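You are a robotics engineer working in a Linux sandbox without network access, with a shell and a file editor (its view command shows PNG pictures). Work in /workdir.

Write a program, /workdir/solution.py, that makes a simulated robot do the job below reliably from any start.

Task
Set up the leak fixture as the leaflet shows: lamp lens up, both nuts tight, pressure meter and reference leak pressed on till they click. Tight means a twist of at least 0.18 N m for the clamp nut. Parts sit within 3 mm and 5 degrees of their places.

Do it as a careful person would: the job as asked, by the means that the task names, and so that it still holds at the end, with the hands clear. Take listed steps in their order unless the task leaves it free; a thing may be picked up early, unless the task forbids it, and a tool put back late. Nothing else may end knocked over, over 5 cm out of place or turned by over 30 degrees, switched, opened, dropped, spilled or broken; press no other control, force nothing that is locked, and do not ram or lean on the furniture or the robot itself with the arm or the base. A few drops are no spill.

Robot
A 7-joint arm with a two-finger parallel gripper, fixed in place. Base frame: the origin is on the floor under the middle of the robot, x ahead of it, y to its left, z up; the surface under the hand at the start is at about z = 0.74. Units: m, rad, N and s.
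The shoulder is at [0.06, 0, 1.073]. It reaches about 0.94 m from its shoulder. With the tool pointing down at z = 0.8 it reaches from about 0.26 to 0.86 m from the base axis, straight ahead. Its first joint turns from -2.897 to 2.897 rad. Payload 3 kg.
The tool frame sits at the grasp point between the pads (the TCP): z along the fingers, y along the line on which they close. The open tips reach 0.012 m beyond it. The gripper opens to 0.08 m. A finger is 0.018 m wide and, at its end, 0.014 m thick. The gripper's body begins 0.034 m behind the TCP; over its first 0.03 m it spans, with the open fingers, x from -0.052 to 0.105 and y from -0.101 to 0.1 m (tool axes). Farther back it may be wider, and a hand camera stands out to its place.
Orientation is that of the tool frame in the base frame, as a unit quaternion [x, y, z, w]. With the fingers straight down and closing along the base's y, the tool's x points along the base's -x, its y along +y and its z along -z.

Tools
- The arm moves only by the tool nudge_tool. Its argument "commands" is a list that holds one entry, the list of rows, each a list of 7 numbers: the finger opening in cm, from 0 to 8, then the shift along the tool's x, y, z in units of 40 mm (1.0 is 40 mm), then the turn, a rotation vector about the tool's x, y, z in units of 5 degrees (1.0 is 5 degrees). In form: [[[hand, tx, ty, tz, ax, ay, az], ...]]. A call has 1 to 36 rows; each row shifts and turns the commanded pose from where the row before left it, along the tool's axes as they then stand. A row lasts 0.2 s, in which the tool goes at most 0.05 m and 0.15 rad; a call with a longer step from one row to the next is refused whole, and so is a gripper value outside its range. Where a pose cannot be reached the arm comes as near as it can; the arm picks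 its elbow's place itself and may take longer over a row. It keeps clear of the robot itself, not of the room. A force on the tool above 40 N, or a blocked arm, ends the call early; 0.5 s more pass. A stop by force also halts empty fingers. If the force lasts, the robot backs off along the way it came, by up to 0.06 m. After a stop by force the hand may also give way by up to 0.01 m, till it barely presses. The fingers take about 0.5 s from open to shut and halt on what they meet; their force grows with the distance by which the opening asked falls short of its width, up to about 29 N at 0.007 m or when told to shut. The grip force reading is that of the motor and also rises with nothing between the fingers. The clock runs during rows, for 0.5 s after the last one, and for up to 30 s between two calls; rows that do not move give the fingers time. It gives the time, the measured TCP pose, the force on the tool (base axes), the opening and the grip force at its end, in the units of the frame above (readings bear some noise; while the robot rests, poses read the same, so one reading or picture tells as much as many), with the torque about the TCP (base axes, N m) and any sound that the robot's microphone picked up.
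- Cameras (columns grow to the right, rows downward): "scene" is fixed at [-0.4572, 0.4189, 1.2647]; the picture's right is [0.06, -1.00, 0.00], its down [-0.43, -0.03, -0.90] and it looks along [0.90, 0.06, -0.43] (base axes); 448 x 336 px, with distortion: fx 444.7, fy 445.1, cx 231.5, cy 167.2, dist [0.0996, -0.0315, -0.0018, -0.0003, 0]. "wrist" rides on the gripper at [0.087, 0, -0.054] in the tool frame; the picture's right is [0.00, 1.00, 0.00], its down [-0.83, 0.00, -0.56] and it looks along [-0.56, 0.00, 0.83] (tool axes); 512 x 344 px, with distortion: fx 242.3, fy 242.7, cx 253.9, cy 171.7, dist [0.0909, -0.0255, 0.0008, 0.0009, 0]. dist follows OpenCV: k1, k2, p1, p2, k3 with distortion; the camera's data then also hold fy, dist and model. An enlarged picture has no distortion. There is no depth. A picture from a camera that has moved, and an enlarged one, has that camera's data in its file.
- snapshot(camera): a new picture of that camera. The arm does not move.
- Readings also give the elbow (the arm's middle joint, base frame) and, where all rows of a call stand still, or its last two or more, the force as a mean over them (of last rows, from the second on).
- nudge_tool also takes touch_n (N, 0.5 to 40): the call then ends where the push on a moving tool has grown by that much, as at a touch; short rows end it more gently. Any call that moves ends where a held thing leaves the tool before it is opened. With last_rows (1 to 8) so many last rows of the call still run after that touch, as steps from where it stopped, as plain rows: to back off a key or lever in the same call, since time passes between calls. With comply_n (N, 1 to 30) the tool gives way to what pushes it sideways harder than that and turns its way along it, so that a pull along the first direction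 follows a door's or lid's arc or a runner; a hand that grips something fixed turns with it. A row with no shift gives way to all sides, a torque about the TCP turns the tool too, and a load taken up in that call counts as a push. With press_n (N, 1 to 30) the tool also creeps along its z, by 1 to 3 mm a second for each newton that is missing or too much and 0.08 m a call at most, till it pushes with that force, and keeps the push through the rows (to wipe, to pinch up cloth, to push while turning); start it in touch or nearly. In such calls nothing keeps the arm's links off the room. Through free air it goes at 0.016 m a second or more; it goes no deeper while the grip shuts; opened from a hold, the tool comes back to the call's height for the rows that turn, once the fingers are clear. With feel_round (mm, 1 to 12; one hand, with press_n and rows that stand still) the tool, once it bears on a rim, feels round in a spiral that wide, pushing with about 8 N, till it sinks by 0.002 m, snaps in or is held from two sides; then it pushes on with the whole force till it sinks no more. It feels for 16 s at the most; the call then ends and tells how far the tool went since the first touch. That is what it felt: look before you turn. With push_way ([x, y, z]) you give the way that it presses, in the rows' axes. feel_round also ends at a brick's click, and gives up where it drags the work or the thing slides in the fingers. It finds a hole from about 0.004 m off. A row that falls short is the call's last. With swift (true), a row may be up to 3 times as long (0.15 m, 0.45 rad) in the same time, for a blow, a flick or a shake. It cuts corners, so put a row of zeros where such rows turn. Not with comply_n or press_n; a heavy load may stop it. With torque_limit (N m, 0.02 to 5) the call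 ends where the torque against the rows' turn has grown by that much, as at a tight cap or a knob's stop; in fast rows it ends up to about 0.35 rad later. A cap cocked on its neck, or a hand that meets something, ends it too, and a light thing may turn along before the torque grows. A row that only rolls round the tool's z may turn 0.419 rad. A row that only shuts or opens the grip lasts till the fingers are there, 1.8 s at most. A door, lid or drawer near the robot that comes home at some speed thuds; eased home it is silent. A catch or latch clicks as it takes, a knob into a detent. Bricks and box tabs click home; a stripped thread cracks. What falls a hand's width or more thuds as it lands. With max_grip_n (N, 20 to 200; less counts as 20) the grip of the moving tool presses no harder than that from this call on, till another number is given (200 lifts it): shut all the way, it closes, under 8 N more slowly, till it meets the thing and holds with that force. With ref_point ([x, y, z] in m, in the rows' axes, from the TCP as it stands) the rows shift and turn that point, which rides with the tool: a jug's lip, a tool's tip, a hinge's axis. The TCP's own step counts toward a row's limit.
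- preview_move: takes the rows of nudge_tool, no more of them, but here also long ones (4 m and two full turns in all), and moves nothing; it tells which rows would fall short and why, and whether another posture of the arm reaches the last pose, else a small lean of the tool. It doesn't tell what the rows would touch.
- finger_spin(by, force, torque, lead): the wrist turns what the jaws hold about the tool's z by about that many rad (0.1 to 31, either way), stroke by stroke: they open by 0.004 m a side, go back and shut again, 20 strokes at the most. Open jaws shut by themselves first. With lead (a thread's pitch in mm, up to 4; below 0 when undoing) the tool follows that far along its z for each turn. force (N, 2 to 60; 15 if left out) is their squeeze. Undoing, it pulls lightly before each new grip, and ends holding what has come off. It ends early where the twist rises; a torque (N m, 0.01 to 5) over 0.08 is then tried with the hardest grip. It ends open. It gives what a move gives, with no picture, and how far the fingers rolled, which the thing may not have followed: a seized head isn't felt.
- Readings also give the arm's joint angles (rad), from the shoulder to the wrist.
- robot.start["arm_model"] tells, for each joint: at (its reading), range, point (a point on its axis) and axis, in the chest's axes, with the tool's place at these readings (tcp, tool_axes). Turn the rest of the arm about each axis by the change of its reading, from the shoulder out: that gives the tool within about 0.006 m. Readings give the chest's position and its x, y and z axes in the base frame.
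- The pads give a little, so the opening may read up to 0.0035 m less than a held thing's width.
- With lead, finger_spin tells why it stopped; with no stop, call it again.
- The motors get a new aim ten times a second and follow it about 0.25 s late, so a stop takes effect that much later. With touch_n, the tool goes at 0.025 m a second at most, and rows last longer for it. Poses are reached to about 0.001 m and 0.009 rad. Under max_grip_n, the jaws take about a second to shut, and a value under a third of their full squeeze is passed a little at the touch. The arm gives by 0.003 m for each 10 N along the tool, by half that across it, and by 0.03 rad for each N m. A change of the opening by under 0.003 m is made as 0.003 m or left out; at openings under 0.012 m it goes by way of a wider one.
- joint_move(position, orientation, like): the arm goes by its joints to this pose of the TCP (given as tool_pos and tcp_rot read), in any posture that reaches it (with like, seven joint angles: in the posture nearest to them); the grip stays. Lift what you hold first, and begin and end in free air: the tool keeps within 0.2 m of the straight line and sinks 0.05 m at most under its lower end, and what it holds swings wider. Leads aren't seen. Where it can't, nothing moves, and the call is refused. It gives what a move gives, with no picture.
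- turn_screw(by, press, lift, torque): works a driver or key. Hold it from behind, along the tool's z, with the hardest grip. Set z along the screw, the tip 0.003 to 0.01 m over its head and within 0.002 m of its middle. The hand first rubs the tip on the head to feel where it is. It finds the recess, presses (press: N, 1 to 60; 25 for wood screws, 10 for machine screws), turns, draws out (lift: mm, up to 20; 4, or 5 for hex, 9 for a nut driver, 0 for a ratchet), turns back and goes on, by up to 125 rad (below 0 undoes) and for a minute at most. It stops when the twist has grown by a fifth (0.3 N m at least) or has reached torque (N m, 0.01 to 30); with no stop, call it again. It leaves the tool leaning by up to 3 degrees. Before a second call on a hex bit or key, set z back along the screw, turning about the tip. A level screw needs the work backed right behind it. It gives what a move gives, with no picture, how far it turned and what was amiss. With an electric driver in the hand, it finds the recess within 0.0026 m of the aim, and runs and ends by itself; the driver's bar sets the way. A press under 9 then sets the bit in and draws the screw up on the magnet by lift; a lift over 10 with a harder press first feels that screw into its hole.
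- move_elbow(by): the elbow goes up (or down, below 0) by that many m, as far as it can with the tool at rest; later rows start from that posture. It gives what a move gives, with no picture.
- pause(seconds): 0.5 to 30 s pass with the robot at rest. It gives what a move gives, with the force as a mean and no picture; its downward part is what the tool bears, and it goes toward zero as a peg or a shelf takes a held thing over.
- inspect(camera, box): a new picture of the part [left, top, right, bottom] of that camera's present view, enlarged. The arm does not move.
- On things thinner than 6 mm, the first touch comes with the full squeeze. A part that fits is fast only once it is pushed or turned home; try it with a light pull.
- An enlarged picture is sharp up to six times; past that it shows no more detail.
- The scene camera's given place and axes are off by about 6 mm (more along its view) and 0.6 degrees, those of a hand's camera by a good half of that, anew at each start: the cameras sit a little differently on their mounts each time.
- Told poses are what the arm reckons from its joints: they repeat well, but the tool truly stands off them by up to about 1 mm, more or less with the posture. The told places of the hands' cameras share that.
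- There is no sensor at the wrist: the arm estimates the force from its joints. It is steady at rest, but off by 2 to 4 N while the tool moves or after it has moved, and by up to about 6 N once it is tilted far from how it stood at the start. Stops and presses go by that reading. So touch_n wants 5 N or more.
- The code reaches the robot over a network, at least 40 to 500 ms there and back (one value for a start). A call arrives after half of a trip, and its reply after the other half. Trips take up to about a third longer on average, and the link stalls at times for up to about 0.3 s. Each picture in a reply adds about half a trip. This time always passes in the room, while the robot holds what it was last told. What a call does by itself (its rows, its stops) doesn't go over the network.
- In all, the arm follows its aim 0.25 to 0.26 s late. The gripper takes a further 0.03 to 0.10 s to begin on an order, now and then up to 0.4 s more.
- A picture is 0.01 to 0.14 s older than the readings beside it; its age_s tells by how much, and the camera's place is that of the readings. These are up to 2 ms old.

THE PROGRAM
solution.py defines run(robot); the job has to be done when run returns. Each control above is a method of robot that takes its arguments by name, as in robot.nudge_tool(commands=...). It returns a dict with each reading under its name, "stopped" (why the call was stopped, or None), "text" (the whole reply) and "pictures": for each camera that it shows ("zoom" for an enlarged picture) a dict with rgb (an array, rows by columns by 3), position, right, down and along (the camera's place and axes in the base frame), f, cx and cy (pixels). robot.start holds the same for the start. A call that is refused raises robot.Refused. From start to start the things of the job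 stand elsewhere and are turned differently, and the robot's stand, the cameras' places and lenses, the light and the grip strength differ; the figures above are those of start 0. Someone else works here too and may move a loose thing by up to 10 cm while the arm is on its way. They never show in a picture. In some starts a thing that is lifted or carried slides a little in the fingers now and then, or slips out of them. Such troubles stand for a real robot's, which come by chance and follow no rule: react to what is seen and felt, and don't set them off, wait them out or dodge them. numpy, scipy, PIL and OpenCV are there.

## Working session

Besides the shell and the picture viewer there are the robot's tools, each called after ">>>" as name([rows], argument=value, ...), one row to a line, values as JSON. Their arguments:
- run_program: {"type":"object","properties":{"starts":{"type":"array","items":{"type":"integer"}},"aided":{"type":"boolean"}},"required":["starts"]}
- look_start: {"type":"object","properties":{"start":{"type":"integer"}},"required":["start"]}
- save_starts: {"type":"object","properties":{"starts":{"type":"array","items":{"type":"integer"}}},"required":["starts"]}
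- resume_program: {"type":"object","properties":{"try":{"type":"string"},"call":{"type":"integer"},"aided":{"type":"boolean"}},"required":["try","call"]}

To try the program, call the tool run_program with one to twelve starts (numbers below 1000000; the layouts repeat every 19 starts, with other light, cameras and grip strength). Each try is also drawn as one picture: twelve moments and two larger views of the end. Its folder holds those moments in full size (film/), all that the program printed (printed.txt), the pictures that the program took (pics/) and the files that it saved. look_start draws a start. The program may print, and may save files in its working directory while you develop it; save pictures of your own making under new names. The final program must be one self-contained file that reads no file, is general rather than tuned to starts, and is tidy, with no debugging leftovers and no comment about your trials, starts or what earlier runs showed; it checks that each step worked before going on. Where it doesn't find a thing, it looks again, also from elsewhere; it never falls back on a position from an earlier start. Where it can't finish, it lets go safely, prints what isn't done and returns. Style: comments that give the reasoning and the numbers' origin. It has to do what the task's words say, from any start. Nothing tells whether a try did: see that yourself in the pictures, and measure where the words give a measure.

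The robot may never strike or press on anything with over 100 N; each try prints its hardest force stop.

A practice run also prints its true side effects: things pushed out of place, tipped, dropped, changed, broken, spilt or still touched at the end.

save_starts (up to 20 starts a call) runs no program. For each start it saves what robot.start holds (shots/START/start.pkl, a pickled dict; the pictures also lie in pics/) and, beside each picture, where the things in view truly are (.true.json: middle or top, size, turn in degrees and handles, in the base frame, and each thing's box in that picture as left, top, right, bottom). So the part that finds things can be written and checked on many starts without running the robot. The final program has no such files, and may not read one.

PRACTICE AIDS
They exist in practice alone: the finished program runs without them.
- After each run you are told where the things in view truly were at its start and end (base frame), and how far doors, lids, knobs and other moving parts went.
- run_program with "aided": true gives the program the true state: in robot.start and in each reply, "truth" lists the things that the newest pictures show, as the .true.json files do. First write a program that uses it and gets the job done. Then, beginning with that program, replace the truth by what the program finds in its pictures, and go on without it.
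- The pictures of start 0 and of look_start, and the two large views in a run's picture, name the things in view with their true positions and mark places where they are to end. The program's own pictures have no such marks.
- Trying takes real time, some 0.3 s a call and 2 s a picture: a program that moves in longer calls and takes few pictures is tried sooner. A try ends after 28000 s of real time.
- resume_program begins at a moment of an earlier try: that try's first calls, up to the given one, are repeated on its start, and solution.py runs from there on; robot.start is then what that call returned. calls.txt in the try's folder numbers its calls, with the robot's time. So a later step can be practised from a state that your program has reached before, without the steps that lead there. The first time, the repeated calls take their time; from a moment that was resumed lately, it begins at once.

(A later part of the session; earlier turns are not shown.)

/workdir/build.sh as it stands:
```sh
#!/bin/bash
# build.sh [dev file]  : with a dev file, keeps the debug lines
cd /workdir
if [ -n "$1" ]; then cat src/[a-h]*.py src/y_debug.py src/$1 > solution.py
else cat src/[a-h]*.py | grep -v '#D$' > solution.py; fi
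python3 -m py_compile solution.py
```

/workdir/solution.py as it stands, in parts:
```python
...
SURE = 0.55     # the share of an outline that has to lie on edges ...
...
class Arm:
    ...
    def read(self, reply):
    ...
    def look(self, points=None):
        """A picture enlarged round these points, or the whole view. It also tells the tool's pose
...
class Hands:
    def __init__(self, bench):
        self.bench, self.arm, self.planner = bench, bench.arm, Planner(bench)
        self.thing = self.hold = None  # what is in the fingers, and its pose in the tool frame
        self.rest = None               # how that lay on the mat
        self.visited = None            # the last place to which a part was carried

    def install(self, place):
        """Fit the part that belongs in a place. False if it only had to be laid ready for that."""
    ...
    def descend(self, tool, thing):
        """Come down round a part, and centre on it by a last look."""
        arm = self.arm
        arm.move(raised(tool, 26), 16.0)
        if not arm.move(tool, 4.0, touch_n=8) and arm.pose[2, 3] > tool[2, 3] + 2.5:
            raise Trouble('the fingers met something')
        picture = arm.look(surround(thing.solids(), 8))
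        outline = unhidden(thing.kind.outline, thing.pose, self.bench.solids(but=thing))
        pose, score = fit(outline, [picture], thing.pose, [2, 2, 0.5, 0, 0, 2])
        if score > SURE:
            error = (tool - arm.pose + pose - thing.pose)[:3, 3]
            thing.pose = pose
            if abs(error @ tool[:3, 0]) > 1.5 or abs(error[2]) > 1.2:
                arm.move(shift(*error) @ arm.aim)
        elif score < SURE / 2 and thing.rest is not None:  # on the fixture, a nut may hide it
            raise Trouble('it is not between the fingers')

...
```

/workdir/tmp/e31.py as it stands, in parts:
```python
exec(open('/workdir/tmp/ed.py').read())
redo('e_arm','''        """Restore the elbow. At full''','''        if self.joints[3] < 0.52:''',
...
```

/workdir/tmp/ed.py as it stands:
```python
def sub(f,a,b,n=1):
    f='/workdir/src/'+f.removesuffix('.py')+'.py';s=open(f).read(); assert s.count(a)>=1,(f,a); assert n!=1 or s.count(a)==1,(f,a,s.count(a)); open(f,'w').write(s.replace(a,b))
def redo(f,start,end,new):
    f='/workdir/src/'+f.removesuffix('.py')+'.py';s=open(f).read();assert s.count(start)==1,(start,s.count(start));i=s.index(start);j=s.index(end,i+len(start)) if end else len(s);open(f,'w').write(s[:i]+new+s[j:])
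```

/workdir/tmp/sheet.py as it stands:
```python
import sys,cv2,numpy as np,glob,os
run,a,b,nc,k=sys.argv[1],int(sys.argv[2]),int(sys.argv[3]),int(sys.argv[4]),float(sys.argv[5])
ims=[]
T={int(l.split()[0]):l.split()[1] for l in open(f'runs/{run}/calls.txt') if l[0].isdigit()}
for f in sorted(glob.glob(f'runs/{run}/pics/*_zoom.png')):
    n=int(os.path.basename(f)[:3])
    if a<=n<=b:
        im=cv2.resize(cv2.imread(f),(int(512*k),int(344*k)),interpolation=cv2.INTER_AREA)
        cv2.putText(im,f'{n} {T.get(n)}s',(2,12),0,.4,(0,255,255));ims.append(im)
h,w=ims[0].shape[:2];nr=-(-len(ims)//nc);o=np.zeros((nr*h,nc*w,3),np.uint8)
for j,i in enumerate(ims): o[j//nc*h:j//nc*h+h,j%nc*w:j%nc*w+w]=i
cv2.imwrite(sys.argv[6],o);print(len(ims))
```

>>> run_program(starts=[222,1052,1084,1065,1018,1083,1031,1055,1081,1077,1019,1048])

```text
start 222: the program ran to its end; ended at 941 s after 317 calls; force stops 0; side effects: none; picture: runs/091_start222/film.png
truly, at the start (base frame, m): nylon nest middle [0.385, 0.378, 0.758], turned -163.0 degrees; seal ring middle [0.183, 0.633, 0.755], turned 170.0 degrees; deck lamp middle [0.402, 0.602, 0.757], turned -60.0 degrees; test bell middle [0.34, 0.773, 0.755], turned 47.0 degrees; clamp bar middle [0.848, 0.348, 0.747], turned -24.0 degrees; pressure meter middle [0.762, 0.151, 0.759], turned -147.0 degrees; reference leak middle [0.555, 0.137, 0.751], turned 177.0 degrees; clamp nut middle [0.428, 0.249, 0.75], turned -179.0 degrees; clamp nut middle [0.679, 0.195, 0.75], turned -75.0 degrees
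truly, at the end (base frame, m): nylon nest middle [0.541, 0.47, 0.778], turned 135.0 degrees; seal ring middle [0.542, 0.47, 0.788], turned -171.0 degrees; deck lamp middle [0.541, 0.469, 0.792], turned -56.0 degrees; test bell middle [0.542, 0.469, 0.806], turned 75.0 degrees; clamp bar middle [0.541, 0.47, 0.829], turned 135.0 degrees; pressure meter middle [0.448, 0.49, 0.788], turned 24.0 degrees; reference leak middle [0.561, 0.377, 0.79], turned -44.0 degrees; clamp nut middle [0.59, 0.421, 0.846], turned 168.0 degrees; clamp nut middle [0.491, 0.52, 0.846], turned -86.0 degrees
The fixture is set up.

start 1052: the program ran to its end; ended at 917 s after 423 calls; force stops 0; side effects: none; picture: runs/091_start1052/film.png
truly, at the start (base frame, m): nylon nest middle [0.598, 0.676, 0.758], turned -37.0 degrees; seal ring middle [0.339, 0.506, 0.755], turned 125.0 degrees; deck lamp middle [0.411, 0.395, 0.757], turned 3.0 degrees; test bell middle [0.471, 0.495, 0.755], turned 176.0 degrees; clamp bar middle [0.822, 0.123, 0.747], turned -108.0 degrees; pressure meter middle [0.669, 0.43, 0.759], turned -41.0 degrees; reference leak middle [0.551, 0.164, 0.751], turned -172.0 degrees; clamp nut middle [0.573, 0.514, 0.75], turned 106.0 degrees; clamp nut middle [0.719, 0.171, 0.75], turned -2.0 degrees
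truly, at the end (base frame, m): nylon nest middle [0.647, 0.364, 0.778], turned -45.0 degrees; seal ring middle [0.648, 0.364, 0.788], turned 89.0 degrees; deck lamp middle [0.647, 0.365, 0.792], turned -40.0 degrees; test bell middle [0.648, 0.363, 0.806], turned 136.0 degrees; clamp bar middle [0.648, 0.364, 0.829], turned 135.0 degrees; pressure meter middle [0.669, 0.43, 0.759], turned -41.0 degrees; reference leak middle [0.551, 0.164, 0.751], turned -172.0 degrees; clamp nut middle [0.697, 0.315, 0.846], turned 46.0 degrees; clamp nut middle [0.598, 0.414, 0.846], turned 11.0 degrees; seal rest middle [0.339, 0.506, 0.746], turned 35.0 degrees
fit the pressure meter: it is not between the fingers
fit the pressure meter: it is not between the fingers
fit the pressure meter: it is not between the fingers
fit the pressure meter: it is not between the fingers
fit the pressure meter: it is not between the fingers
fit the pressure meter: it is not between the fingers
fit the pressure meter: it is not between the fingers
fit the pressure meter: it is not between the fingers
fit the pressure meter: it is not between the fingers
fit the pressure meter: it is not between the fingers
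fit the pressure meter: it is not between the fingers
fit the pressure meter: it is not between the fingers
fit the pressure meter: it is not between the fingers
fit the pressure meter: it is not between the fingers
fit the pressure meter: it is not between the fingers
fit the pressure meter: it is not between the fingers
fit the pressure meter: it is not between the fingers
fit the pressure meter: it is not between the fingers
fit the pressure meter: it is not between the fingers
fit the pressure meter: it is not between the fingers
fit the pressure meter: it is not between the fingers
fit the pressure meter: it is not between the fingers
fit the pressure meter: it is not between the fingers
fit the pressure meter: it is not between the fingers
fit the pressure meter: it is not between the fingers
Stopped: 25 tries came to nothing. Not done: fit the pressure meter; fit the reference leak.

start 1084: the program ran to its end; ended at 854 s after 320 calls; force stops 0; side effects: none; picture: runs/091_start1084/film.png
truly, at the start (base frame, m): nylon nest middle [0.365, 0.572, 0.758], turned -93.0 degrees; seal ring middle [0.214, 0.558, 0.755], turned 172.0 degrees; deck lamp middle [0.383, 0.462, 0.757], turned -45.0 degrees; test bell middle [0.455, 0.7, 0.755], turned -66.0 degrees; clamp bar middle [0.66, 0.292, 0.747], turned 33.0 degrees; pressure meter middle [0.715, 0.448, 0.759], turned 133.0 degrees; reference leak middle [0.773, 0.263, 0.751], turned 22.0 degrees; clamp nut middle [0.912, 0.25, 0.75], turned -119.0 degrees; clamp nut middle [0.831, 0.242, 0.75], turned 118.0 degrees
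truly, at the end (base frame, m): nylon nest middle [0.576, 0.436, 0.778], turned -45.0 degrees; seal ring middle [0.576, 0.436, 0.788], turned 96.0 degrees; deck lamp middle [0.575, 0.436, 0.792], turned -97.0 degrees; test bell middle [0.576, 0.435, 0.806], turned -127.0 degrees; clamp bar middle [0.576, 0.436, 0.829], turned -45.0 degrees; pressure meter middle [0.483, 0.455, 0.788], turned 137.0 degrees; reference leak middle [0.596, 0.342, 0.79], turned -18.0 degrees; clamp nut middle [0.626, 0.385, 0.846], turned -22.0 degrees; clamp nut middle [0.527, 0.484, 0.846], turned 123.0 degrees
The fixture is set up.

start 1065: the program ran to its end; ended at 779 s after 314 calls; force stops 0; side effects: none; picture: runs/091_start1065/film.png
truly, at the start (base frame, m): nylon nest middle [0.365, 0.572, 0.758], turned -93.0 degrees; seal ring middle [0.214, 0.558, 0.755], turned 172.0 degrees; deck lamp middle [0.383, 0.462, 0.757], turned -45.0 degrees; test bell middle [0.455, 0.7, 0.755], turned -66.0 degrees; clamp bar middle [0.66, 0.292, 0.747], turned 33.0 degrees; pressure meter middle [0.715, 0.448, 0.759], turned 133.0 degrees; reference leak middle [0.773, 0.263, 0.751], turned 22.0 degrees; clamp nut middle [0.912, 0.25, 0.75], turned -119.0 degrees; clamp nut middle [0.831, 0.242, 0.75], turned 118.0 degrees; seal rest middle [0.214, 0.558, 0.746], turned 82.0 degrees
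truly, at the end (base frame, m): nylon nest middle [0.576, 0.435, 0.778], turned -45.0 degrees; seal ring middle [0.576, 0.435, 0.788], turned 80.0 degrees; deck lamp middle [0.575, 0.435, 0.792], turned -97.0 degrees; test bell middle [0.575, 0.434, 0.806], turned -127.0 degrees; clamp bar middle [0.577, 0.435, 0.829], turned -45.0 degrees; pressure meter middle [0.483, 0.455, 0.788], turned 136.0 degrees; reference leak middle [0.596, 0.342, 0.79], turned -63.0 degrees; clamp nut middle [0.626, 0.385, 0.846], turned 115.0 degrees; clamp nut middle [0.527, 0.484, 0.846], turned 121.0 degrees
The fixture is set up.

start 1018: the program ran to its end; ended at 1064 s after 420 calls; force stops 0; side effects: none; picture: runs/091_start1018/film.png
truly, at the start (base frame, m): nylon nest middle [0.225, 0.494, 0.758], turned 98.0 degrees; seal ring middle [0.09, 0.712, 0.755], turned 146.0 degrees; deck lamp middle [-0.002, 0.774, 0.757], turned 79.0 degrees; test bell middle [0.077, 0.841, 0.755], turned 133.0 degrees; clamp bar middle [0.666, 0.467, 0.747], turned -140.0 degrees; pressure meter middle [0.455, 0.379, 0.759], turned -48.0 degrees; reference leak middle [0.542, 0.543, 0.751], turned 142.0 degrees; clamp nut middle [0.741, 0.441, 0.75], turned -24.0 degrees; clamp nut middle [0.416, 0.453, 0.75], turned 91.0 degrees
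truly, at the end (base frame, m): nylon nest middle [0.365, 0.647, 0.778], turned 135.0 degrees; seal ring middle [0.365, 0.648, 0.788], turned -179.0 degrees; deck lamp middle [0.365, 0.647, 0.792], turned 74.0 degrees; test bell middle [0.365, 0.647, 0.806], turned 136.0 degrees; clamp bar middle [0.365, 0.647, 0.829], turned -45.0 degrees; pressure meter middle [0.271, 0.667, 0.788], turned 100.0 degrees; reference leak middle [0.384, 0.554, 0.79], turned -108.0 degrees; clamp nut middle [0.414, 0.598, 0.846], turned -83.0 degrees; clamp nut middle [0.315, 0.697, 0.846], turned 62.0 degrees
fit the nut on the red side: it slipped out of the fingers
fit the nut on the red side: it slipped out of the fingers
fit the reference leak: it slipped out of the fingers
The fixture is set up.

start 1083: the program ran to its end; ended at 1042 s after 404 calls; force stops 0; side effects: none; picture: runs/091_start1083/film.png
truly, at the start (base frame, m): nylon nest middle [0.302, 0.602, 0.758], turned 61.0 degrees; seal ring middle [0.233, 0.748, 0.755], turned 157.0 degrees; deck lamp middle [0.132, 0.661, 0.757], turned 36.0 degrees; test bell middle [0.455, 0.704, 0.755], turned -133.0 degrees; clamp bar middle [0.805, 0.28, 0.747], turned 77.0 degrees; pressure meter middle [0.607, 0.147, 0.759], turned 138.0 degrees; reference leak middle [0.595, 0.336, 0.751], turned 59.0 degrees; clamp nut middle [0.644, 0.577, 0.75], turned 132.0 degrees; clamp nut middle [0.697, 0.521, 0.75], turned -71.0 degrees
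truly, at the end (base frame, m): nylon nest middle [0.505, 0.506, 0.778], turned -45.0 degrees; seal ring middle [0.505, 0.506, 0.788], turned 177.0 degrees; deck lamp middle [0.505, 0.506, 0.792], turned 39.0 degrees; test bell middle [0.504, 0.505, 0.806], turned 121.0 degrees; clamp bar middle [0.506, 0.505, 0.829], turned 135.0 degrees; pressure meter middle [0.412, 0.525, 0.788], turned -57.0 degrees; reference leak middle [0.525, 0.412, 0.79], turned -18.0 degrees; clamp nut middle [0.555, 0.456, 0.846], turned 82.0 degrees; clamp nut middle [0.456, 0.555, 0.846], turned -84.0 degrees
fit the bell: it slipped out of the fingers
fit the bar: it slipped out of the fingers
The fixture is set up.

start 1031: the program ran to its end; ended at 797 s after 289 calls; force stops 0; side effects: none; picture: runs/091_start1031/film.png
truly, at the start (base frame, m): nylon nest middle [0.477, 0.686, 0.758], turned -26.0 degrees; seal ring middle [0.273, 0.516, 0.755], turned 108.0 degrees; deck lamp middle [0.422, 0.542, 0.757], turned 156.0 degrees; test bell middle [0.61, 0.566, 0.755], turned -77.0 degrees; clamp bar middle [0.804, 0.37, 0.747], turned -65.0 degrees; pressure meter middle [0.631, 0.207, 0.759], turned 153.0 degrees; reference leak middle [0.793, 0.055, 0.751], turned 177.0 degrees; clamp nut middle [0.715, 0.231, 0.75], turned 0.0 degrees; clamp nut middle [0.698, 0.485, 0.75], turned -120.0 degrees; seal rest middle [0.273, 0.516, 0.746], turned 18.0 degrees
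truly, at the end (base frame, m): nylon nest middle [0.577, 0.435, 0.778], turned -45.0 degrees; seal ring middle [0.578, 0.435, 0.788], turned 85.0 degrees; deck lamp middle [0.577, 0.434, 0.792], turned 135.0 degrees; test bell middle [0.578, 0.435, 0.806], turned -18.0 degrees; clamp bar middle [0.576, 0.434, 0.829], turned -45.0 degrees; pressure meter middle [0.483, 0.455, 0.788], turned -43.0 degrees; reference leak middle [0.596, 0.342, 0.79], turned -38.0 degrees; clamp nut middle [0.527, 0.484, 0.846], turned 1.0 degrees; clamp nut middle [0.626, 0.385, 0.846], turned 19.0 degrees
The fixture is set up.

start 1055: the program ran to its end; ended at 741 s after 287 calls; force stops 0; side effects: none; picture: runs/091_start1055/film.png
truly, at the start (base frame, m): nylon nest middle [0.62, 0.551, 0.758], turned -22.0 degrees; seal ring middle [0.421, 0.666, 0.755], turned 101.0 degrees; deck lamp middle [0.249, 0.578, 0.757], turned -25.0 degrees; test bell middle [0.391, 0.446, 0.755], turned 143.0 degrees; clamp bar middle [0.873, 0.092, 0.747], turned 11.0 degrees; pressure meter middle [0.552, 0.163, 0.759], turned 22.0 degrees; reference leak middle [0.727, 0.19, 0.751], turned 142.0 degrees; clamp nut middle [0.777, 0.363, 0.75], turned -99.0 degrees; clamp nut middle [0.705, 0.125, 0.75], turned -139.0 degrees
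truly, at the end (base frame, m): nylon nest middle [0.611, 0.4, 0.778], turned -45.0 degrees; seal ring middle [0.612, 0.4, 0.788], turned -173.0 degrees; deck lamp middle [0.611, 0.4, 0.792], turned -88.0 degrees; test bell middle [0.612, 0.4, 0.806], turned 107.0 degrees; clamp bar middle [0.611, 0.4, 0.829], turned -45.0 degrees; pressure meter middle [0.518, 0.419, 0.788], turned -174.0 degrees; reference leak middle [0.631, 0.306, 0.79], turned -131.0 degrees; clamp nut middle [0.661, 0.35, 0.846], turned -131.0 degrees; clamp nut middle [0.562, 0.449, 0.846], turned -132.0 degrees
The fixture is set up.
withdraw: the arm was stopped on its way

start 1081: the program ran to its end; ended at 883 s after 304 calls; force stops 0; side effects: none; picture: runs/091_start1081/film.png
truly, at the start (base frame, m): nylon nest middle [0.374, 0.587, 0.758], turned -168.0 degrees; seal ring middle [0.387, 0.732, 0.755], turned 105.0 degrees; deck lamp middle [0.523, 0.62, 0.757], turned 59.0 degrees; test bell middle [0.158, 0.629, 0.755], turned -67.0 degrees; clamp bar middle [0.485, 0.219, 0.747], turned 173.0 degrees; pressure meter middle [0.462, 0.36, 0.759], turned 145.0 degrees; reference leak middle [0.76, 0.413, 0.751], turned -19.0 degrees; clamp nut middle [0.664, 0.523, 0.75], turned 81.0 degrees; clamp nut middle [0.74, 0.263, 0.75], turned -49.0 degrees; seal rest middle [0.387, 0.732, 0.746], turned 15.0 degrees
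truly, at the end (base frame, m): nylon nest middle [0.541, 0.471, 0.778], turned 135.0 degrees; seal ring middle [0.542, 0.471, 0.788], turned -170.0 degrees; deck lamp middle [0.542, 0.471, 0.792], turned 16.0 degrees; test bell middle [0.542, 0.47, 0.806], turned -136.0 degrees; clamp bar middle [0.541, 0.47, 0.829], turned 135.0 degrees; pressure meter middle [0.448, 0.49, 0.788], turned -76.0 degrees; reference leak middle [0.561, 0.377, 0.79], turned -63.0 degrees; clamp nut middle [0.59, 0.421, 0.846], turned -133.0 degrees; clamp nut middle [0.491, 0.52, 0.846], turned -44.0 degrees
The fixture is set up.

start 1077: the program ran to its end; ended at 914 s after 372 calls; force stops 0; side effects: none; picture: runs/091_start1077/film.png
truly, at the start (base frame, m): nylon nest middle [0.385, 0.378, 0.758], turned -163.0 degrees; seal ring middle [0.183, 0.633, 0.755], turned 170.0 degrees; deck lamp middle [0.402, 0.602, 0.757], turned -60.0 degrees; test bell middle [0.34, 0.773, 0.755], turned 47.0 degrees; clamp bar middle [0.848, 0.348, 0.747], turned -24.0 degrees; pressure meter middle [0.762, 0.151, 0.759], turned -147.0 degrees; reference leak middle [0.555, 0.137, 0.751], turned 177.0 degrees; clamp nut middle [0.428, 0.249, 0.75], turned -179.0 degrees; clamp nut middle [0.679, 0.195, 0.75], turned -75.0 degrees
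truly, at the end (base frame, m): nylon nest middle [0.541, 0.47, 0.778], turned 135.0 degrees; seal ring middle [0.542, 0.47, 0.788], turned -171.0 degrees; deck lamp middle [0.542, 0.469, 0.792], turned -56.0 degrees; test bell middle [0.541, 0.47, 0.806], turned -33.0 degrees; clamp bar middle [0.541, 0.47, 0.829], turned 135.0 degrees; pressure meter middle [0.448, 0.49, 0.788], turned -6.0 degrees; reference leak middle [0.561, 0.377, 0.79], turned -42.0 degrees; clamp nut middle [0.59, 0.421, 0.846], turned 165.0 degrees; clamp nut middle [0.491, 0.52, 0.846], turned -95.0 degrees
fit the pressure meter: it slipped out of the fingers
The fixture is set up.

start 1019: the program ran to its end; ended at 853 s after 344 calls; force stops 0; side effects: none; picture: runs/091_start1019/film.png
truly, at the start (base frame, m): nylon nest middle [0.237, 0.509, 0.758], turned -103.0 degrees; seal ring middle [0.303, 0.826, 0.755], turned 138.0 degrees; deck lamp middle [0.416, 0.324, 0.757], turned 111.0 degrees; test bell middle [0.332, 0.619, 0.755], turned 64.0 degrees; clamp bar middle [0.672, 0.335, 0.747], turned 130.0 degrees; pressure meter middle [0.754, 0.398, 0.759], turned 131.0 degrees; reference leak middle [0.699, 0.512, 0.751], turned -12.0 degrees; clamp nut middle [0.627, 0.282, 0.75], turned 141.0 degrees; clamp nut middle [0.688, 0.436, 0.75], turned 68.0 degrees
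truly, at the end (base frame, m): nylon nest middle [0.506, 0.506, 0.778], turned -45.0 degrees; seal ring middle [0.507, 0.506, 0.788], turned -170.0 degrees; deck lamp middle [0.507, 0.505, 0.792], turned 151.0 degrees; test bell middle [0.506, 0.506, 0.806], turned 75.0 degrees; clamp bar middle [0.507, 0.505, 0.829], turned -45.0 degrees; pressure meter middle [0.412, 0.525, 0.788], turned 174.0 degrees; reference leak middle [0.525, 0.412, 0.79], turned 27.0 degrees; clamp nut middle [0.456, 0.555, 0.846], turned 127.0 degrees; clamp nut middle [0.555, 0.456, 0.846], turned 62.0 degrees
fit the reference leak: it slipped out of the fingers
The fixture is set up.

start 1048: the program ran to its end; ended at 834 s after 300 calls; force stops 0; side effects: none; picture: runs/091_start1048/film.png
truly, at the start (base frame, m): nylon nest middle [0.435, 0.562, 0.758], turned 105.0 degrees; seal ring middle [0.341, 0.476, 0.755], turned 159.0 degrees; deck lamp middle [0.638, 0.524, 0.757], turned 95.0 degrees; test bell middle [0.342, 0.7, 0.755], turned -1.0 degrees; clamp bar middle [0.448, 0.191, 0.747], turned -113.0 degrees; pressure meter middle [0.708, 0.251, 0.759], turned -64.0 degrees; reference leak middle [0.776, 0.021, 0.751], turned 136.0 degrees; clamp nut middle [0.695, 0.471, 0.75], turned -168.0 degrees; clamp nut middle [0.779, 0.228, 0.75], turned 172.0 degrees
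truly, at the end (base frame, m): nylon nest middle [0.612, 0.4, 0.778], turned 135.0 degrees; seal ring middle [0.611, 0.4, 0.788], turned 87.0 degrees; deck lamp middle [0.611, 0.4, 0.792], turned 83.0 degrees; test bell middle [0.611, 0.4, 0.806], turned -62.0 degrees; clamp bar middle [0.612, 0.4, 0.829], turned 135.0 degrees; pressure meter middle [0.518, 0.419, 0.788], turned 131.0 degrees; reference leak middle [0.631, 0.306, 0.79], turned -39.0 degrees; clamp nut middle [0.661, 0.35, 0.846], turned -5.0 degrees; clamp nut middle [0.562, 0.449, 0.846], turned 168.0 degrees
The fixture is set up.
```

```bash
cd /workdir && ls runs/091_start1052/pics | tail -2; python3 tmp/sheet.py 091_start1052 262 312 5 0.6 tmp/a.png
```

```text
463_zoom.json
463_zoom.png
20
```

View /workdir/tmp/a.png

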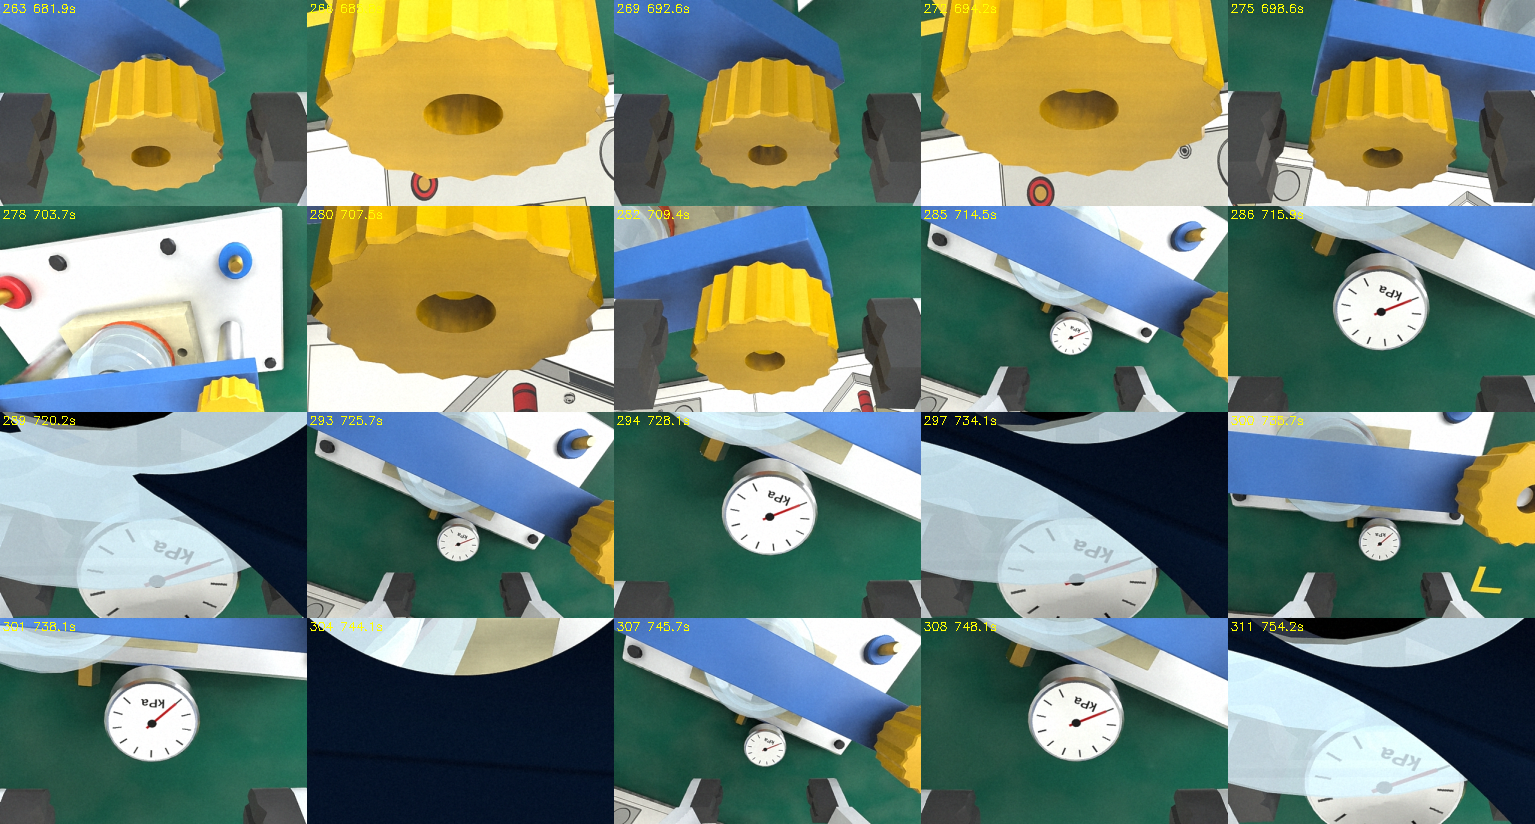

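```bash
cd /workdir && cp solution.py tmp/solution_091.py && python3 - <<'EOF'
exec(open('tmp/ed.py').read())
sub('h_job','''        self.visited = None            # the last place to which a part was carried
''','''        self.visited = None            # the last place to which a part was carried
        self.doubted = None            # the last part that wasn't to be seen between the open fingers
''')
sub('h_job','''        """Come down round a part, and centre on it by a last look."""
''','''        """Come down round a part, and centre on it by a last look. If that doesn't show it, it may just have been
        moved. If it has been found again and still doesn't show, the fixture is in the camera's way: go by feel."""
''')
sub('h_job','''        elif score < SURE / 2 and thing.rest is not None:  # on the fixture, a nut may hide it
''','''        elif score < SURE / 2 and thing.rest is not None and thing is not self.doubted:
            self.doubted = thing
''')
EOF
./build.sh && diff tmp/solution_091.py solution.py; awk 'length>120' solution.py
```

```text
1765a1766
>         self.doubted = None            # the last part that wasn't to be seen between the open fingers
1864c1865,1866
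<         """Come down round a part, and centre on it by a last look."""
---
>         """Come down round a part, and centre on it by a last look. If that doesn't show it, it may just have been
>         moved. If it has been found again and still doesn't show, the fixture is in the camera's way: go by feel."""
1877c1879,1880
<         elif score < SURE / 2 and thing.rest is not None:  # on the fixture, a nut may hide it
---
>         elif score < SURE / 2 and thing.rest is not None and thing is not self.doubted:
>             self.doubted = thing
```

>>> run_program(starts=[1052,1071])

```text
start 1052: the program ran to its end; ended at 790 s after 313 calls; force stops 0; side effects: none; picture: runs/092_start1052/film.png
truly, at the start (base frame, m): nylon nest middle [0.598, 0.676, 0.758], turned -37.0 degrees; seal ring middle [0.339, 0.506, 0.755], turned 125.0 degrees; deck lamp middle [0.411, 0.395, 0.757], turned 3.0 degrees; test bell middle [0.471, 0.495, 0.755], turned 176.0 degrees; clamp bar middle [0.822, 0.123, 0.747], turned -108.0 degrees; pressure meter middle [0.669, 0.43, 0.759], turned -41.0 degrees; reference leak middle [0.551, 0.164, 0.751], turned -172.0 degrees; clamp nut middle [0.573, 0.514, 0.75], turned 106.0 degrees; clamp nut middle [0.719, 0.171, 0.75], turned -2.0 degrees
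truly, at the end (base frame, m): nylon nest middle [0.647, 0.364, 0.778], turned -45.0 degrees; seal ring middle [0.648, 0.365, 0.788], turned 81.0 degrees; deck lamp middle [0.646, 0.365, 0.792], turned -42.0 degrees; test bell middle [0.646, 0.365, 0.806], turned 139.0 degrees; clamp bar middle [0.647, 0.364, 0.829], turned 135.0 degrees; pressure meter middle [0.554, 0.384, 0.788], turned 74.0 degrees; reference leak middle [0.667, 0.271, 0.79], turned -34.0 degrees; clamp nut middle [0.697, 0.315, 0.846], turned 53.0 degrees; clamp nut middle [0.598, 0.414, 0.846], turned -7.0 degrees
fit the pressure meter: it is not between the fingers
fit the reference leak: it slipped out of the fingers
The fixture is set up.

start 1071: the program ran to its end; ended at 778 s after 303 calls; force stops 0; side effects: none; picture: runs/092_start1071/film.png
truly, at the start (base frame, m): nylon nest middle [0.598, 0.676, 0.758], turned -37.0 degrees; seal ring middle [0.339, 0.506, 0.755], turned 125.0 degrees; deck lamp middle [0.411, 0.395, 0.757], turned 3.0 degrees; test bell middle [0.471, 0.495, 0.755], turned 176.0 degrees; clamp bar middle [0.822, 0.123, 0.747], turned -108.0 degrees; pressure meter middle [0.669, 0.43, 0.759], turned -41.0 degrees; reference leak middle [0.551, 0.164, 0.751], turned -172.0 degrees; clamp nut middle [0.573, 0.514, 0.75], turned 106.0 degrees; clamp nut middle [0.719, 0.171, 0.75], turned -2.0 degrees; seal rest middle [0.339, 0.506, 0.746], turned 35.0 degrees
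truly, at the end (base frame, m): nylon nest middle [0.647, 0.365, 0.778], turned -45.0 degrees; seal ring middle [0.647, 0.365, 0.788], turned 86.0 degrees; deck lamp middle [0.646, 0.364, 0.792], turned -43.0 degrees; test bell middle [0.647, 0.364, 0.806], turned 131.0 degrees; clamp bar middle [0.647, 0.364, 0.829], turned 135.0 degrees; pressure meter middle [0.554, 0.384, 0.788], turned 74.0 degrees; reference leak middle [0.667, 0.271, 0.79], turned -63.0 degrees; clamp nut middle [0.697, 0.315, 0.846], turned 48.0 degrees; clamp nut middle [0.598, 0.414, 0.846], turned 13.0 degrees
The fixture is set up.
```

>>> run_program(starts=[225,226,227,228,229,230,231,232,233,234,235,236])

```text
start 225: the program ran to its end; ended at 782 s after 339 calls; force stops 0; side effects: none; picture: runs/093_start225/film.png
truly, at the start (base frame, m): nylon nest middle [0.455, 0.556, 0.758], turned -160.0 degrees; seal ring middle [0.367, 0.665, 0.755], turned 136.0 degrees; deck lamp middle [0.434, 0.35, 0.757], turned -44.0 degrees; test bell middle [0.726, 0.484, 0.755], turned 148.0 degrees; clamp bar middle [0.826, 0.362, 0.747], turned -33.0 degrees; pressure meter middle [0.849, 0.165, 0.759], turned 169.0 degrees; reference leak middle [0.744, 0.238, 0.751], turned 56.0 degrees; clamp nut middle [0.658, 0.221, 0.75], turned 128.0 degrees; clamp nut middle [0.683, 0.049, 0.75], turned 120.0 degrees
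truly, at the end (base frame, m): nylon nest middle [0.612, 0.4, 0.778], turned 135.0 degrees; seal ring middle [0.612, 0.401, 0.788], turned 85.0 degrees; deck lamp middle [0.611, 0.4, 0.792], turned -81.0 degrees; test bell middle [0.611, 0.401, 0.806], turned 135.0 degrees; clamp bar middle [0.612, 0.4, 0.829], turned -45.0 degrees; pressure meter middle [0.518, 0.419, 0.788], turned -164.0 degrees; reference leak middle [0.631, 0.306, 0.79], turned -63.0 degrees; clamp nut middle [0.661, 0.35, 0.846], turned 75.0 degrees; clamp nut middle [0.562, 0.449, 0.846], turned 136.0 degrees
fit the reference leak: it slipped out of the fingers
The fixture is set up.

start 226: the program ran to its end; ended at 742 s after 302 calls; force stops 0; side effects: none; picture: runs/093_start226/film.png
truly, at the start (base frame, m): nylon nest middle [0.374, 0.587, 0.758], turned -168.0 degrees; seal ring middle [0.387, 0.732, 0.755], turned 105.0 degrees; deck lamp middle [0.523, 0.62, 0.757], turned 59.0 degrees; test bell middle [0.158, 0.629, 0.755], turned -67.0 degrees; clamp bar middle [0.485, 0.219, 0.747], turned 173.0 degrees; pressure meter middle [0.462, 0.36, 0.759], turned 145.0 degrees; reference leak middle [0.76, 0.413, 0.751], turned -19.0 degrees; clamp nut middle [0.664, 0.523, 0.75], turned 81.0 degrees; clamp nut middle [0.74, 0.263, 0.75], turned -49.0 degrees
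truly, at the end (base frame, m): nylon nest middle [0.541, 0.471, 0.778], turned 135.0 degrees; seal ring middle [0.541, 0.471, 0.788], turned -179.0 degrees; deck lamp middle [0.54, 0.47, 0.792], turned 15.0 degrees; test bell middle [0.54, 0.47, 0.806], turned -136.0 degrees; clamp bar middle [0.541, 0.47, 0.829], turned 135.0 degrees; pressure meter middle [0.448, 0.49, 0.788], turned -76.0 degrees; reference leak middle [0.561, 0.377, 0.79], turned -64.0 degrees; clamp nut middle [0.59, 0.421, 0.846], turned -135.0 degrees; clamp nut middle [0.491, 0.52, 0.846], turned -38.0 degrees
The fixture is set up.

start 227: the program ran to its end; ended at 870 s after 302 calls; force stops 0; side effects: none; picture: runs/093_start227/film.png
truly, at the start (base frame, m): nylon nest middle [0.413, 0.63, 0.758], turned -141.0 degrees; seal ring middle [0.362, 0.726, 0.755], turned 169.0 degrees; deck lamp middle [0.534, 0.578, 0.757], turned -4.0 degrees; test bell middle [0.344, 0.492, 0.755], turned -43.0 degrees; clamp bar middle [0.86, 0.35, 0.747], turned 129.0 degrees; pressure meter middle [0.692, 0.468, 0.759], turned 31.0 degrees; reference leak middle [0.709, 0.188, 0.751], turned 24.0 degrees; clamp nut middle [0.53, 0.126, 0.75], turned -129.0 degrees; clamp nut middle [0.826, 0.22, 0.75], turned -48.0 degrees
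truly, at the end (base frame, m): nylon nest middle [0.576, 0.435, 0.778], turned 135.0 degrees; seal ring middle [0.576, 0.436, 0.788], turned 79.0 degrees; deck lamp middle [0.575, 0.435, 0.792], turned -48.0 degrees; test bell middle [0.576, 0.436, 0.806], turned -96.0 degrees; clamp bar middle [0.576, 0.435, 0.829], turned -45.0 degrees; pressure meter middle [0.483, 0.455, 0.788], turned 20.0 degrees; reference leak middle [0.596, 0.342, 0.79], turned -40.0 degrees; clamp nut middle [0.527, 0.484, 0.846], turned -128.0 degrees; clamp nut middle [0.626, 0.385, 0.846], turned -65.0 degrees
fit the pressure meter: it is not where it was
The fixture is set up.

start 228: the program ran to its end; ended at 1089 s after 461 calls; force stops 0; side effects: none; picture: runs/093_start228/film.png
truly, at the start (base frame, m): nylon nest middle [0.302, 0.602, 0.758], turned 61.0 degrees; seal ring middle [0.233, 0.748, 0.755], turned 157.0 degrees; deck lamp middle [0.132, 0.661, 0.757], turned 36.0 degrees; test bell middle [0.455, 0.704, 0.755], turned -133.0 degrees; clamp bar middle [0.805, 0.28, 0.747], turned 77.0 degrees; pressure meter middle [0.607, 0.147, 0.759], turned 138.0 degrees; reference leak middle [0.595, 0.336, 0.751], turned 59.0 degrees; clamp nut middle [0.644, 0.577, 0.75], turned 132.0 degrees; clamp nut middle [0.697, 0.521, 0.75], turned -71.0 degrees
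truly, at the end (base frame, m): nylon nest middle [0.506, 0.505, 0.778], turned -45.0 degrees; seal ring middle [0.506, 0.505, 0.788], turned 179.0 degrees; deck lamp middle [0.506, 0.504, 0.792], turned 39.0 degrees; test bell middle [0.506, 0.504, 0.806], turned -84.0 degrees; clamp bar middle [0.505, 0.507, 0.829], turned -45.0 degrees; pressure meter middle [0.412, 0.525, 0.788], turned -58.0 degrees; reference leak middle [0.525, 0.412, 0.79], turned -19.0 degrees; clamp nut middle [0.555, 0.456, 0.846], turned -144.0 degrees; clamp nut middle [0.456, 0.555, 0.846], turned -78.0 degrees
fit the bell: it slipped out of the fingers
fit the nut on the red side: it slipped out of the fingers
fit the nut on the red side: the fingers did not shut on it
fit the nut on the red side: it is not where it was
fit the nut on the red side: it slipped out of the fingers
The fixture is set up.

start 229: the program ran to its end; ended at 908 s after 309 calls; force stops 0; side effects: none; picture: runs/093_start229/film.png
truly, at the start (base frame, m): nylon nest middle [0.365, 0.572, 0.758], turned -93.0 degrees; seal ring middle [0.214, 0.558, 0.755], turned 172.0 degrees; deck lamp middle [0.383, 0.462, 0.757], turned -45.0 degrees; test bell middle [0.455, 0.7, 0.755], turned -66.0 degrees; clamp bar middle [0.66, 0.292, 0.747], turned 33.0 degrees; pressure meter middle [0.715, 0.448, 0.759], turned 133.0 degrees; reference leak middle [0.773, 0.263, 0.751], turned 22.0 degrees; clamp nut middle [0.912, 0.25, 0.75], turned -119.0 degrees; clamp nut middle [0.831, 0.242, 0.75], turned 118.0 degrees; seal rest middle [0.214, 0.558, 0.746], turned 82.0 degrees
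truly, at the end (base frame, m): nylon nest middle [0.577, 0.435, 0.778], turned -45.0 degrees; seal ring middle [0.577, 0.436, 0.788], turned 80.0 degrees; deck lamp middle [0.577, 0.436, 0.792], turned -97.0 degrees; test bell middle [0.576, 0.435, 0.806], turned -135.0 degrees; clamp bar middle [0.576, 0.436, 0.829], turned -45.0 degrees; pressure meter middle [0.483, 0.455, 0.788], turned 136.0 degrees; reference leak middle [0.596, 0.342, 0.79], turned -18.0 degrees; clamp nut middle [0.626, 0.385, 0.846], turned 123.0 degrees; clamp nut middle [0.527, 0.484, 0.846], turned 118.0 degrees
The fixture is set up.

start 230: the program ran to its end; ended at 809 s after 315 calls; force stops 0; side effects: none; picture: runs/093_start230/film.png
truly, at the start (base frame, m): nylon nest middle [0.439, 0.74, 0.758], turned -106.0 degrees; seal ring middle [0.22, 0.755, 0.755], turned 120.0 degrees; deck lamp middle [0.575, 0.58, 0.757], turned -23.0 degrees; test bell middle [0.256, 0.633, 0.755], turned 107.0 degrees; clamp bar middle [0.755, 0.149, 0.747], turned -99.0 degrees; pressure meter middle [0.429, 0.411, 0.759], turned -124.0 degrees; reference leak middle [0.674, 0.501, 0.751], turned 40.0 degrees; clamp nut middle [0.584, 0.362, 0.75], turned 74.0 degrees; clamp nut middle [0.567, 0.293, 0.75], turned 139.0 degrees
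truly, at the end (base frame, m): nylon nest middle [0.506, 0.506, 0.778], turned -45.0 degrees; seal ring middle [0.507, 0.506, 0.788], turned -173.0 degrees; deck lamp middle [0.506, 0.505, 0.792], turned 13.0 degrees; test bell middle [0.505, 0.506, 0.806], turned 114.0 degrees; clamp bar middle [0.506, 0.505, 0.829], turned -45.0 degrees; pressure meter middle [0.412, 0.525, 0.788], turned 8.0 degrees; reference leak middle [0.525, 0.412, 0.79], turned -64.0 degrees; clamp nut middle [0.555, 0.456, 0.846], turned 127.0 degrees; clamp nut middle [0.456, 0.555, 0.846], turned 131.0 degrees
fit the nest: it slipped out of the fingers
The fixture is set up.

start 231: the program ran to its end; ended at 785 s after 353 calls; force stops 0; side effects: none; picture: runs/093_start231/film.png
truly, at the start (base frame, m): nylon nest middle [0.435, 0.562, 0.758], turned 105.0 degrees; seal ring middle [0.341, 0.476, 0.755], turned 159.0 degrees; deck lamp middle [0.638, 0.524, 0.757], turned 95.0 degrees; test bell middle [0.342, 0.7, 0.755], turned -1.0 degrees; clamp bar middle [0.448, 0.191, 0.747], turned -113.0 degrees; pressure meter middle [0.708, 0.251, 0.759], turned -64.0 degrees; reference leak middle [0.776, 0.021, 0.751], turned 136.0 degrees; clamp nut middle [0.695, 0.471, 0.75], turned -168.0 degrees; clamp nut middle [0.779, 0.228, 0.75], turned 172.0 degrees
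truly, at the end (base frame, m): nylon nest middle [0.612, 0.4, 0.778], turned 135.0 degrees; seal ring middle [0.612, 0.4, 0.788], turned 82.0 degrees; deck lamp middle [0.611, 0.399, 0.792], turned 83.0 degrees; test bell middle [0.612, 0.4, 0.806], turned -62.0 degrees; clamp bar middle [0.612, 0.4, 0.829], turned 135.0 degrees; pressure meter middle [0.708, 0.251, 0.759], turned -64.0 degrees; reference leak middle [0.776, 0.021, 0.751], turned 136.0 degrees; clamp nut middle [0.661, 0.35, 0.853], turned 23.0 degrees; clamp nut middle [0.562, 0.449, 0.846], turned 170.0 degrees; seal rest middle [0.341, 0.476, 0.746], turned 69.0 degrees; leaflet middle [0.811, 0.655, 0.873], turned -45.0 degrees
tighten the nut on the blue side: the arm was stopped on its way
tighten the nut on the blue side: the arm was stopped on its way
tighten the nut on the blue side: the arm was stopped on its way
tighten the nut on the blue side: the arm was stopped on its way
tighten the nut on the blue side: the arm was stopped on its way
tighten the nut on the blue side: the arm was stopped on its way
tighten the nut on the blue side: the arm was stopped on its way
tighten the nut on the blue side: the arm was stopped on its way
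tighten the nut on the blue side: the arm was stopped on its way
tighten the nut on the blue side: the arm was stopped on its way
tighten the nut on the blue side: the arm was stopped on its way
tighten the nut on the blue side: the arm was stopped on its way
tighten the nut on the blue side: the arm was stopped on its way
tighten the nut on the blue side: the arm was stopped on its way
tighten the nut on the blue side: the arm was stopped on its way
tighten the nut on the blue side: the arm was stopped on its way
tighten the nut on the blue side: the arm was stopped on its way
tighten the nut on the blue side: the arm was stopped on its way
tighten the nut on the blue side: the arm was stopped on its way
tighten the nut on the blue side: the arm was stopped on its way
tighten the nut on the blue side: the arm was stopped on its way
tighten the nut on the blue side: the arm was stopped on its way
tighten the nut on the blue side: the arm was stopped on its way
tighten the nut on the blue side: the arm was stopped on its way
Stopped: 25 tries came to nothing. Not done: tighten the nut on the blue side; tighten the nut on the red side; retighten the nut on the blue side; fit the pressure meter; fit the reference leak.
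withdraw: the arm was stopped on its way
withdraw: the arm was stopped on its way
withdraw: the arm was stopped on its way

start 232: the program ran to its end; ended at 707 s after 276 calls; force stops 0; side effects: none; picture: runs/093_start232/film.png
truly, at the start (base frame, m): nylon nest middle [0.481, 0.523, 0.758], turned -77.0 degrees; seal ring middle [0.251, 0.525, 0.755], turned 147.0 degrees; deck lamp middle [0.683, 0.497, 0.757], turned -112.0 degrees; test bell middle [0.403, 0.709, 0.755], turned 107.0 degrees; clamp bar middle [0.825, 0.28, 0.747], turned 141.0 degrees; pressure meter middle [0.775, 0.224, 0.759], turned 35.0 degrees; reference leak middle [0.529, 0.201, 0.751], turned -50.0 degrees; clamp nut middle [0.794, 0.036, 0.75], turned 90.0 degrees; clamp nut middle [0.699, 0.254, 0.75], turned -169.0 degrees; seal rest middle [0.251, 0.525, 0.746], turned 57.0 degrees
truly, at the end (base frame, m): nylon nest middle [0.612, 0.399, 0.778], turned -45.0 degrees; seal ring middle [0.611, 0.399, 0.788], turned 91.0 degrees; deck lamp middle [0.611, 0.399, 0.792], turned 123.0 degrees; test bell middle [0.612, 0.398, 0.806], turned 54.0 degrees; clamp bar middle [0.612, 0.399, 0.829], turned 135.0 degrees; pressure meter middle [0.518, 0.419, 0.788], turned 134.0 degrees; reference leak middle [0.631, 0.306, 0.79], turned -39.0 degrees; clamp nut middle [0.562, 0.449, 0.846], turned 107.0 degrees; clamp nut middle [0.661, 0.35, 0.846], turned -145.0 degrees
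The fixture is set up.

start 233: the program ran to its end; ended at 870 s after 298 calls; force stops 0; side effects: none; picture: runs/093_start233/film.png
truly, at the start (base frame, m): nylon nest middle [0.477, 0.686, 0.758], turned -26.0 degrees; seal ring middle [0.273, 0.516, 0.755], turned 108.0 degrees; deck lamp middle [0.422, 0.542, 0.757], turned 156.0 degrees; test bell middle [0.61, 0.566, 0.755], turned -77.0 degrees; clamp bar middle [0.804, 0.37, 0.747], turned -65.0 degrees; pressure meter middle [0.631, 0.207, 0.759], turned 153.0 degrees; reference leak middle [0.793, 0.055, 0.751], turned 177.0 degrees; clamp nut middle [0.715, 0.231, 0.75], turned 0.0 degrees; clamp nut middle [0.698, 0.485, 0.75], turned -120.0 degrees
truly, at the end (base frame, m): nylon nest middle [0.577, 0.435, 0.778], turned -45.0 degrees; seal ring middle [0.577, 0.435, 0.788], turned 84.0 degrees; deck lamp middle [0.577, 0.436, 0.792], turned 135.0 degrees; test bell middle [0.576, 0.435, 0.806], turned -90.0 degrees; clamp bar middle [0.577, 0.434, 0.829], turned -45.0 degrees; pressure meter middle [0.483, 0.455, 0.788], turned -52.0 degrees; reference leak middle [0.596, 0.342, 0.79], turned -39.0 degrees; clamp nut middle [0.527, 0.484, 0.846], turned -4.0 degrees; clamp nut middle [0.626, 0.385, 0.846], turned 20.0 degrees
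fit the bar: it has to be taken another way
The fixture is set up.

start 234: the program ran to its end; ended at 830 s after 284 calls; force stops 1, the hardest at 40 N; side effects: none; picture: runs/093_start234/film.png
truly, at the start (base frame, m): nylon nest middle [0.303, 0.601, 0.758], turned -30.0 degrees; seal ring middle [0.228, 0.778, 0.755], turned 128.0 degrees; deck lamp middle [0.447, 0.702, 0.757], turned 107.0 degrees; test bell middle [0.571, 0.652, 0.755], turned -127.0 degrees; clamp bar middle [0.745, 0.277, 0.747], turned -71.0 degrees; pressure meter middle [0.436, 0.342, 0.759], turned 19.0 degrees; reference leak middle [0.644, 0.497, 0.751], turned -43.0 degrees; clamp nut middle [0.697, 0.517, 0.75], turned 170.0 degrees; clamp nut middle [0.606, 0.319, 0.75], turned 100.0 degrees
truly, at the end (base frame, m): nylon nest middle [0.505, 0.506, 0.778], turned -45.0 degrees; seal ring middle [0.506, 0.506, 0.788], turned -169.0 degrees; deck lamp middle [0.505, 0.507, 0.792], turned 23.0 degrees; test bell middle [0.505, 0.506, 0.806], turned -148.0 degrees; clamp bar middle [0.505, 0.505, 0.829], turned -45.0 degrees; pressure meter middle [0.412, 0.525, 0.788], turned 166.0 degrees; reference leak middle [0.525, 0.412, 0.79], turned -42.0 degrees; clamp nut middle [0.555, 0.456, 0.846], turned 148.0 degrees; clamp nut middle [0.456, 0.555, 0.846], turned 92.0 degrees
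The fixture is set up.

start 235: the program ran to its end; ended at 977 s after 437 calls; force stops 0; side effects: none; picture: runs/093_start235/film.png
truly, at the start (base frame, m): nylon nest middle [0.598, 0.676, 0.758], turned -37.0 degrees; seal ring middle [0.339, 0.506, 0.755], turned 125.0 degrees; deck lamp middle [0.411, 0.395, 0.757], turned 3.0 degrees; test bell middle [0.471, 0.495, 0.755], turned 176.0 degrees; clamp bar middle [0.822, 0.123, 0.747], turned -108.0 degrees; pressure meter middle [0.669, 0.43, 0.759], turned -41.0 degrees; reference leak middle [0.551, 0.164, 0.751], turned -172.0 degrees; clamp nut middle [0.573, 0.514, 0.75], turned 106.0 degrees; clamp nut middle [0.719, 0.171, 0.75], turned -2.0 degrees; seal rest middle [0.339, 0.506, 0.746], turned 35.0 degrees
truly, at the end (base frame, m): nylon nest middle [0.646, 0.364, 0.778], turned -45.0 degrees; seal ring middle [0.646, 0.364, 0.788], turned 86.0 degrees; deck lamp middle [0.645, 0.365, 0.792], turned -42.0 degrees; test bell middle [0.647, 0.364, 0.806], turned 140.0 degrees; clamp bar middle [0.646, 0.364, 0.829], turned 135.0 degrees; pressure meter middle [0.554, 0.384, 0.788], turned 75.0 degrees; reference leak middle [0.667, 0.271, 0.79], turned 109.0 degrees; clamp nut middle [0.697, 0.315, 0.846], turned 74.0 degrees; clamp nut middle [0.598, 0.414, 0.846], turned -9.0 degrees
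fit the nut on the red side: it slipped out of the fingers
fit the pressure meter: it is not between the fingers
fit the reference leak: it slipped out of the fingers
The fixture is set up.

start 236: the program ran to its end; ended at 948 s after 320 calls; force stops 0; side effects: none; picture: runs/093_start236/film.png
truly, at the start (base frame, m): nylon nest middle [0.282, 0.563, 0.758], turned 15.0 degrees; seal ring middle [0.344, 0.679, 0.755], turned 113.0 degrees; deck lamp middle [0.475, 0.64, 0.757], turned -58.0 degrees; test bell middle [0.617, 0.535, 0.755], turned 78.0 degrees; clamp bar middle [0.763, 0.35, 0.747], turned 94.0 degrees; pressure meter middle [0.553, 0.248, 0.759], turned 168.0 degrees; reference leak middle [0.829, 0.13, 0.751], turned 34.0 degrees; clamp nut middle [0.496, 0.343, 0.75], turned -162.0 degrees; clamp nut middle [0.683, 0.453, 0.75], turned -174.0 degrees
truly, at the end (base frame, m): nylon nest middle [0.542, 0.47, 0.778], turned -45.0 degrees; seal ring middle [0.542, 0.471, 0.788], turned -179.0 degrees; deck lamp middle [0.541, 0.47, 0.792], turned -30.0 degrees; test bell middle [0.541, 0.471, 0.806], turned -111.0 degrees; clamp bar middle [0.542, 0.47, 0.829], turned 135.0 degrees; pressure meter middle [0.448, 0.49, 0.788], turned -45.0 degrees; reference leak middle [0.561, 0.377, 0.79], turned -63.0 degrees; clamp nut middle [0.59, 0.421, 0.846], turned 149.0 degrees; clamp nut middle [0.491, 0.52, 0.846], turned 155.0 degrees
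The fixture is set up.
```

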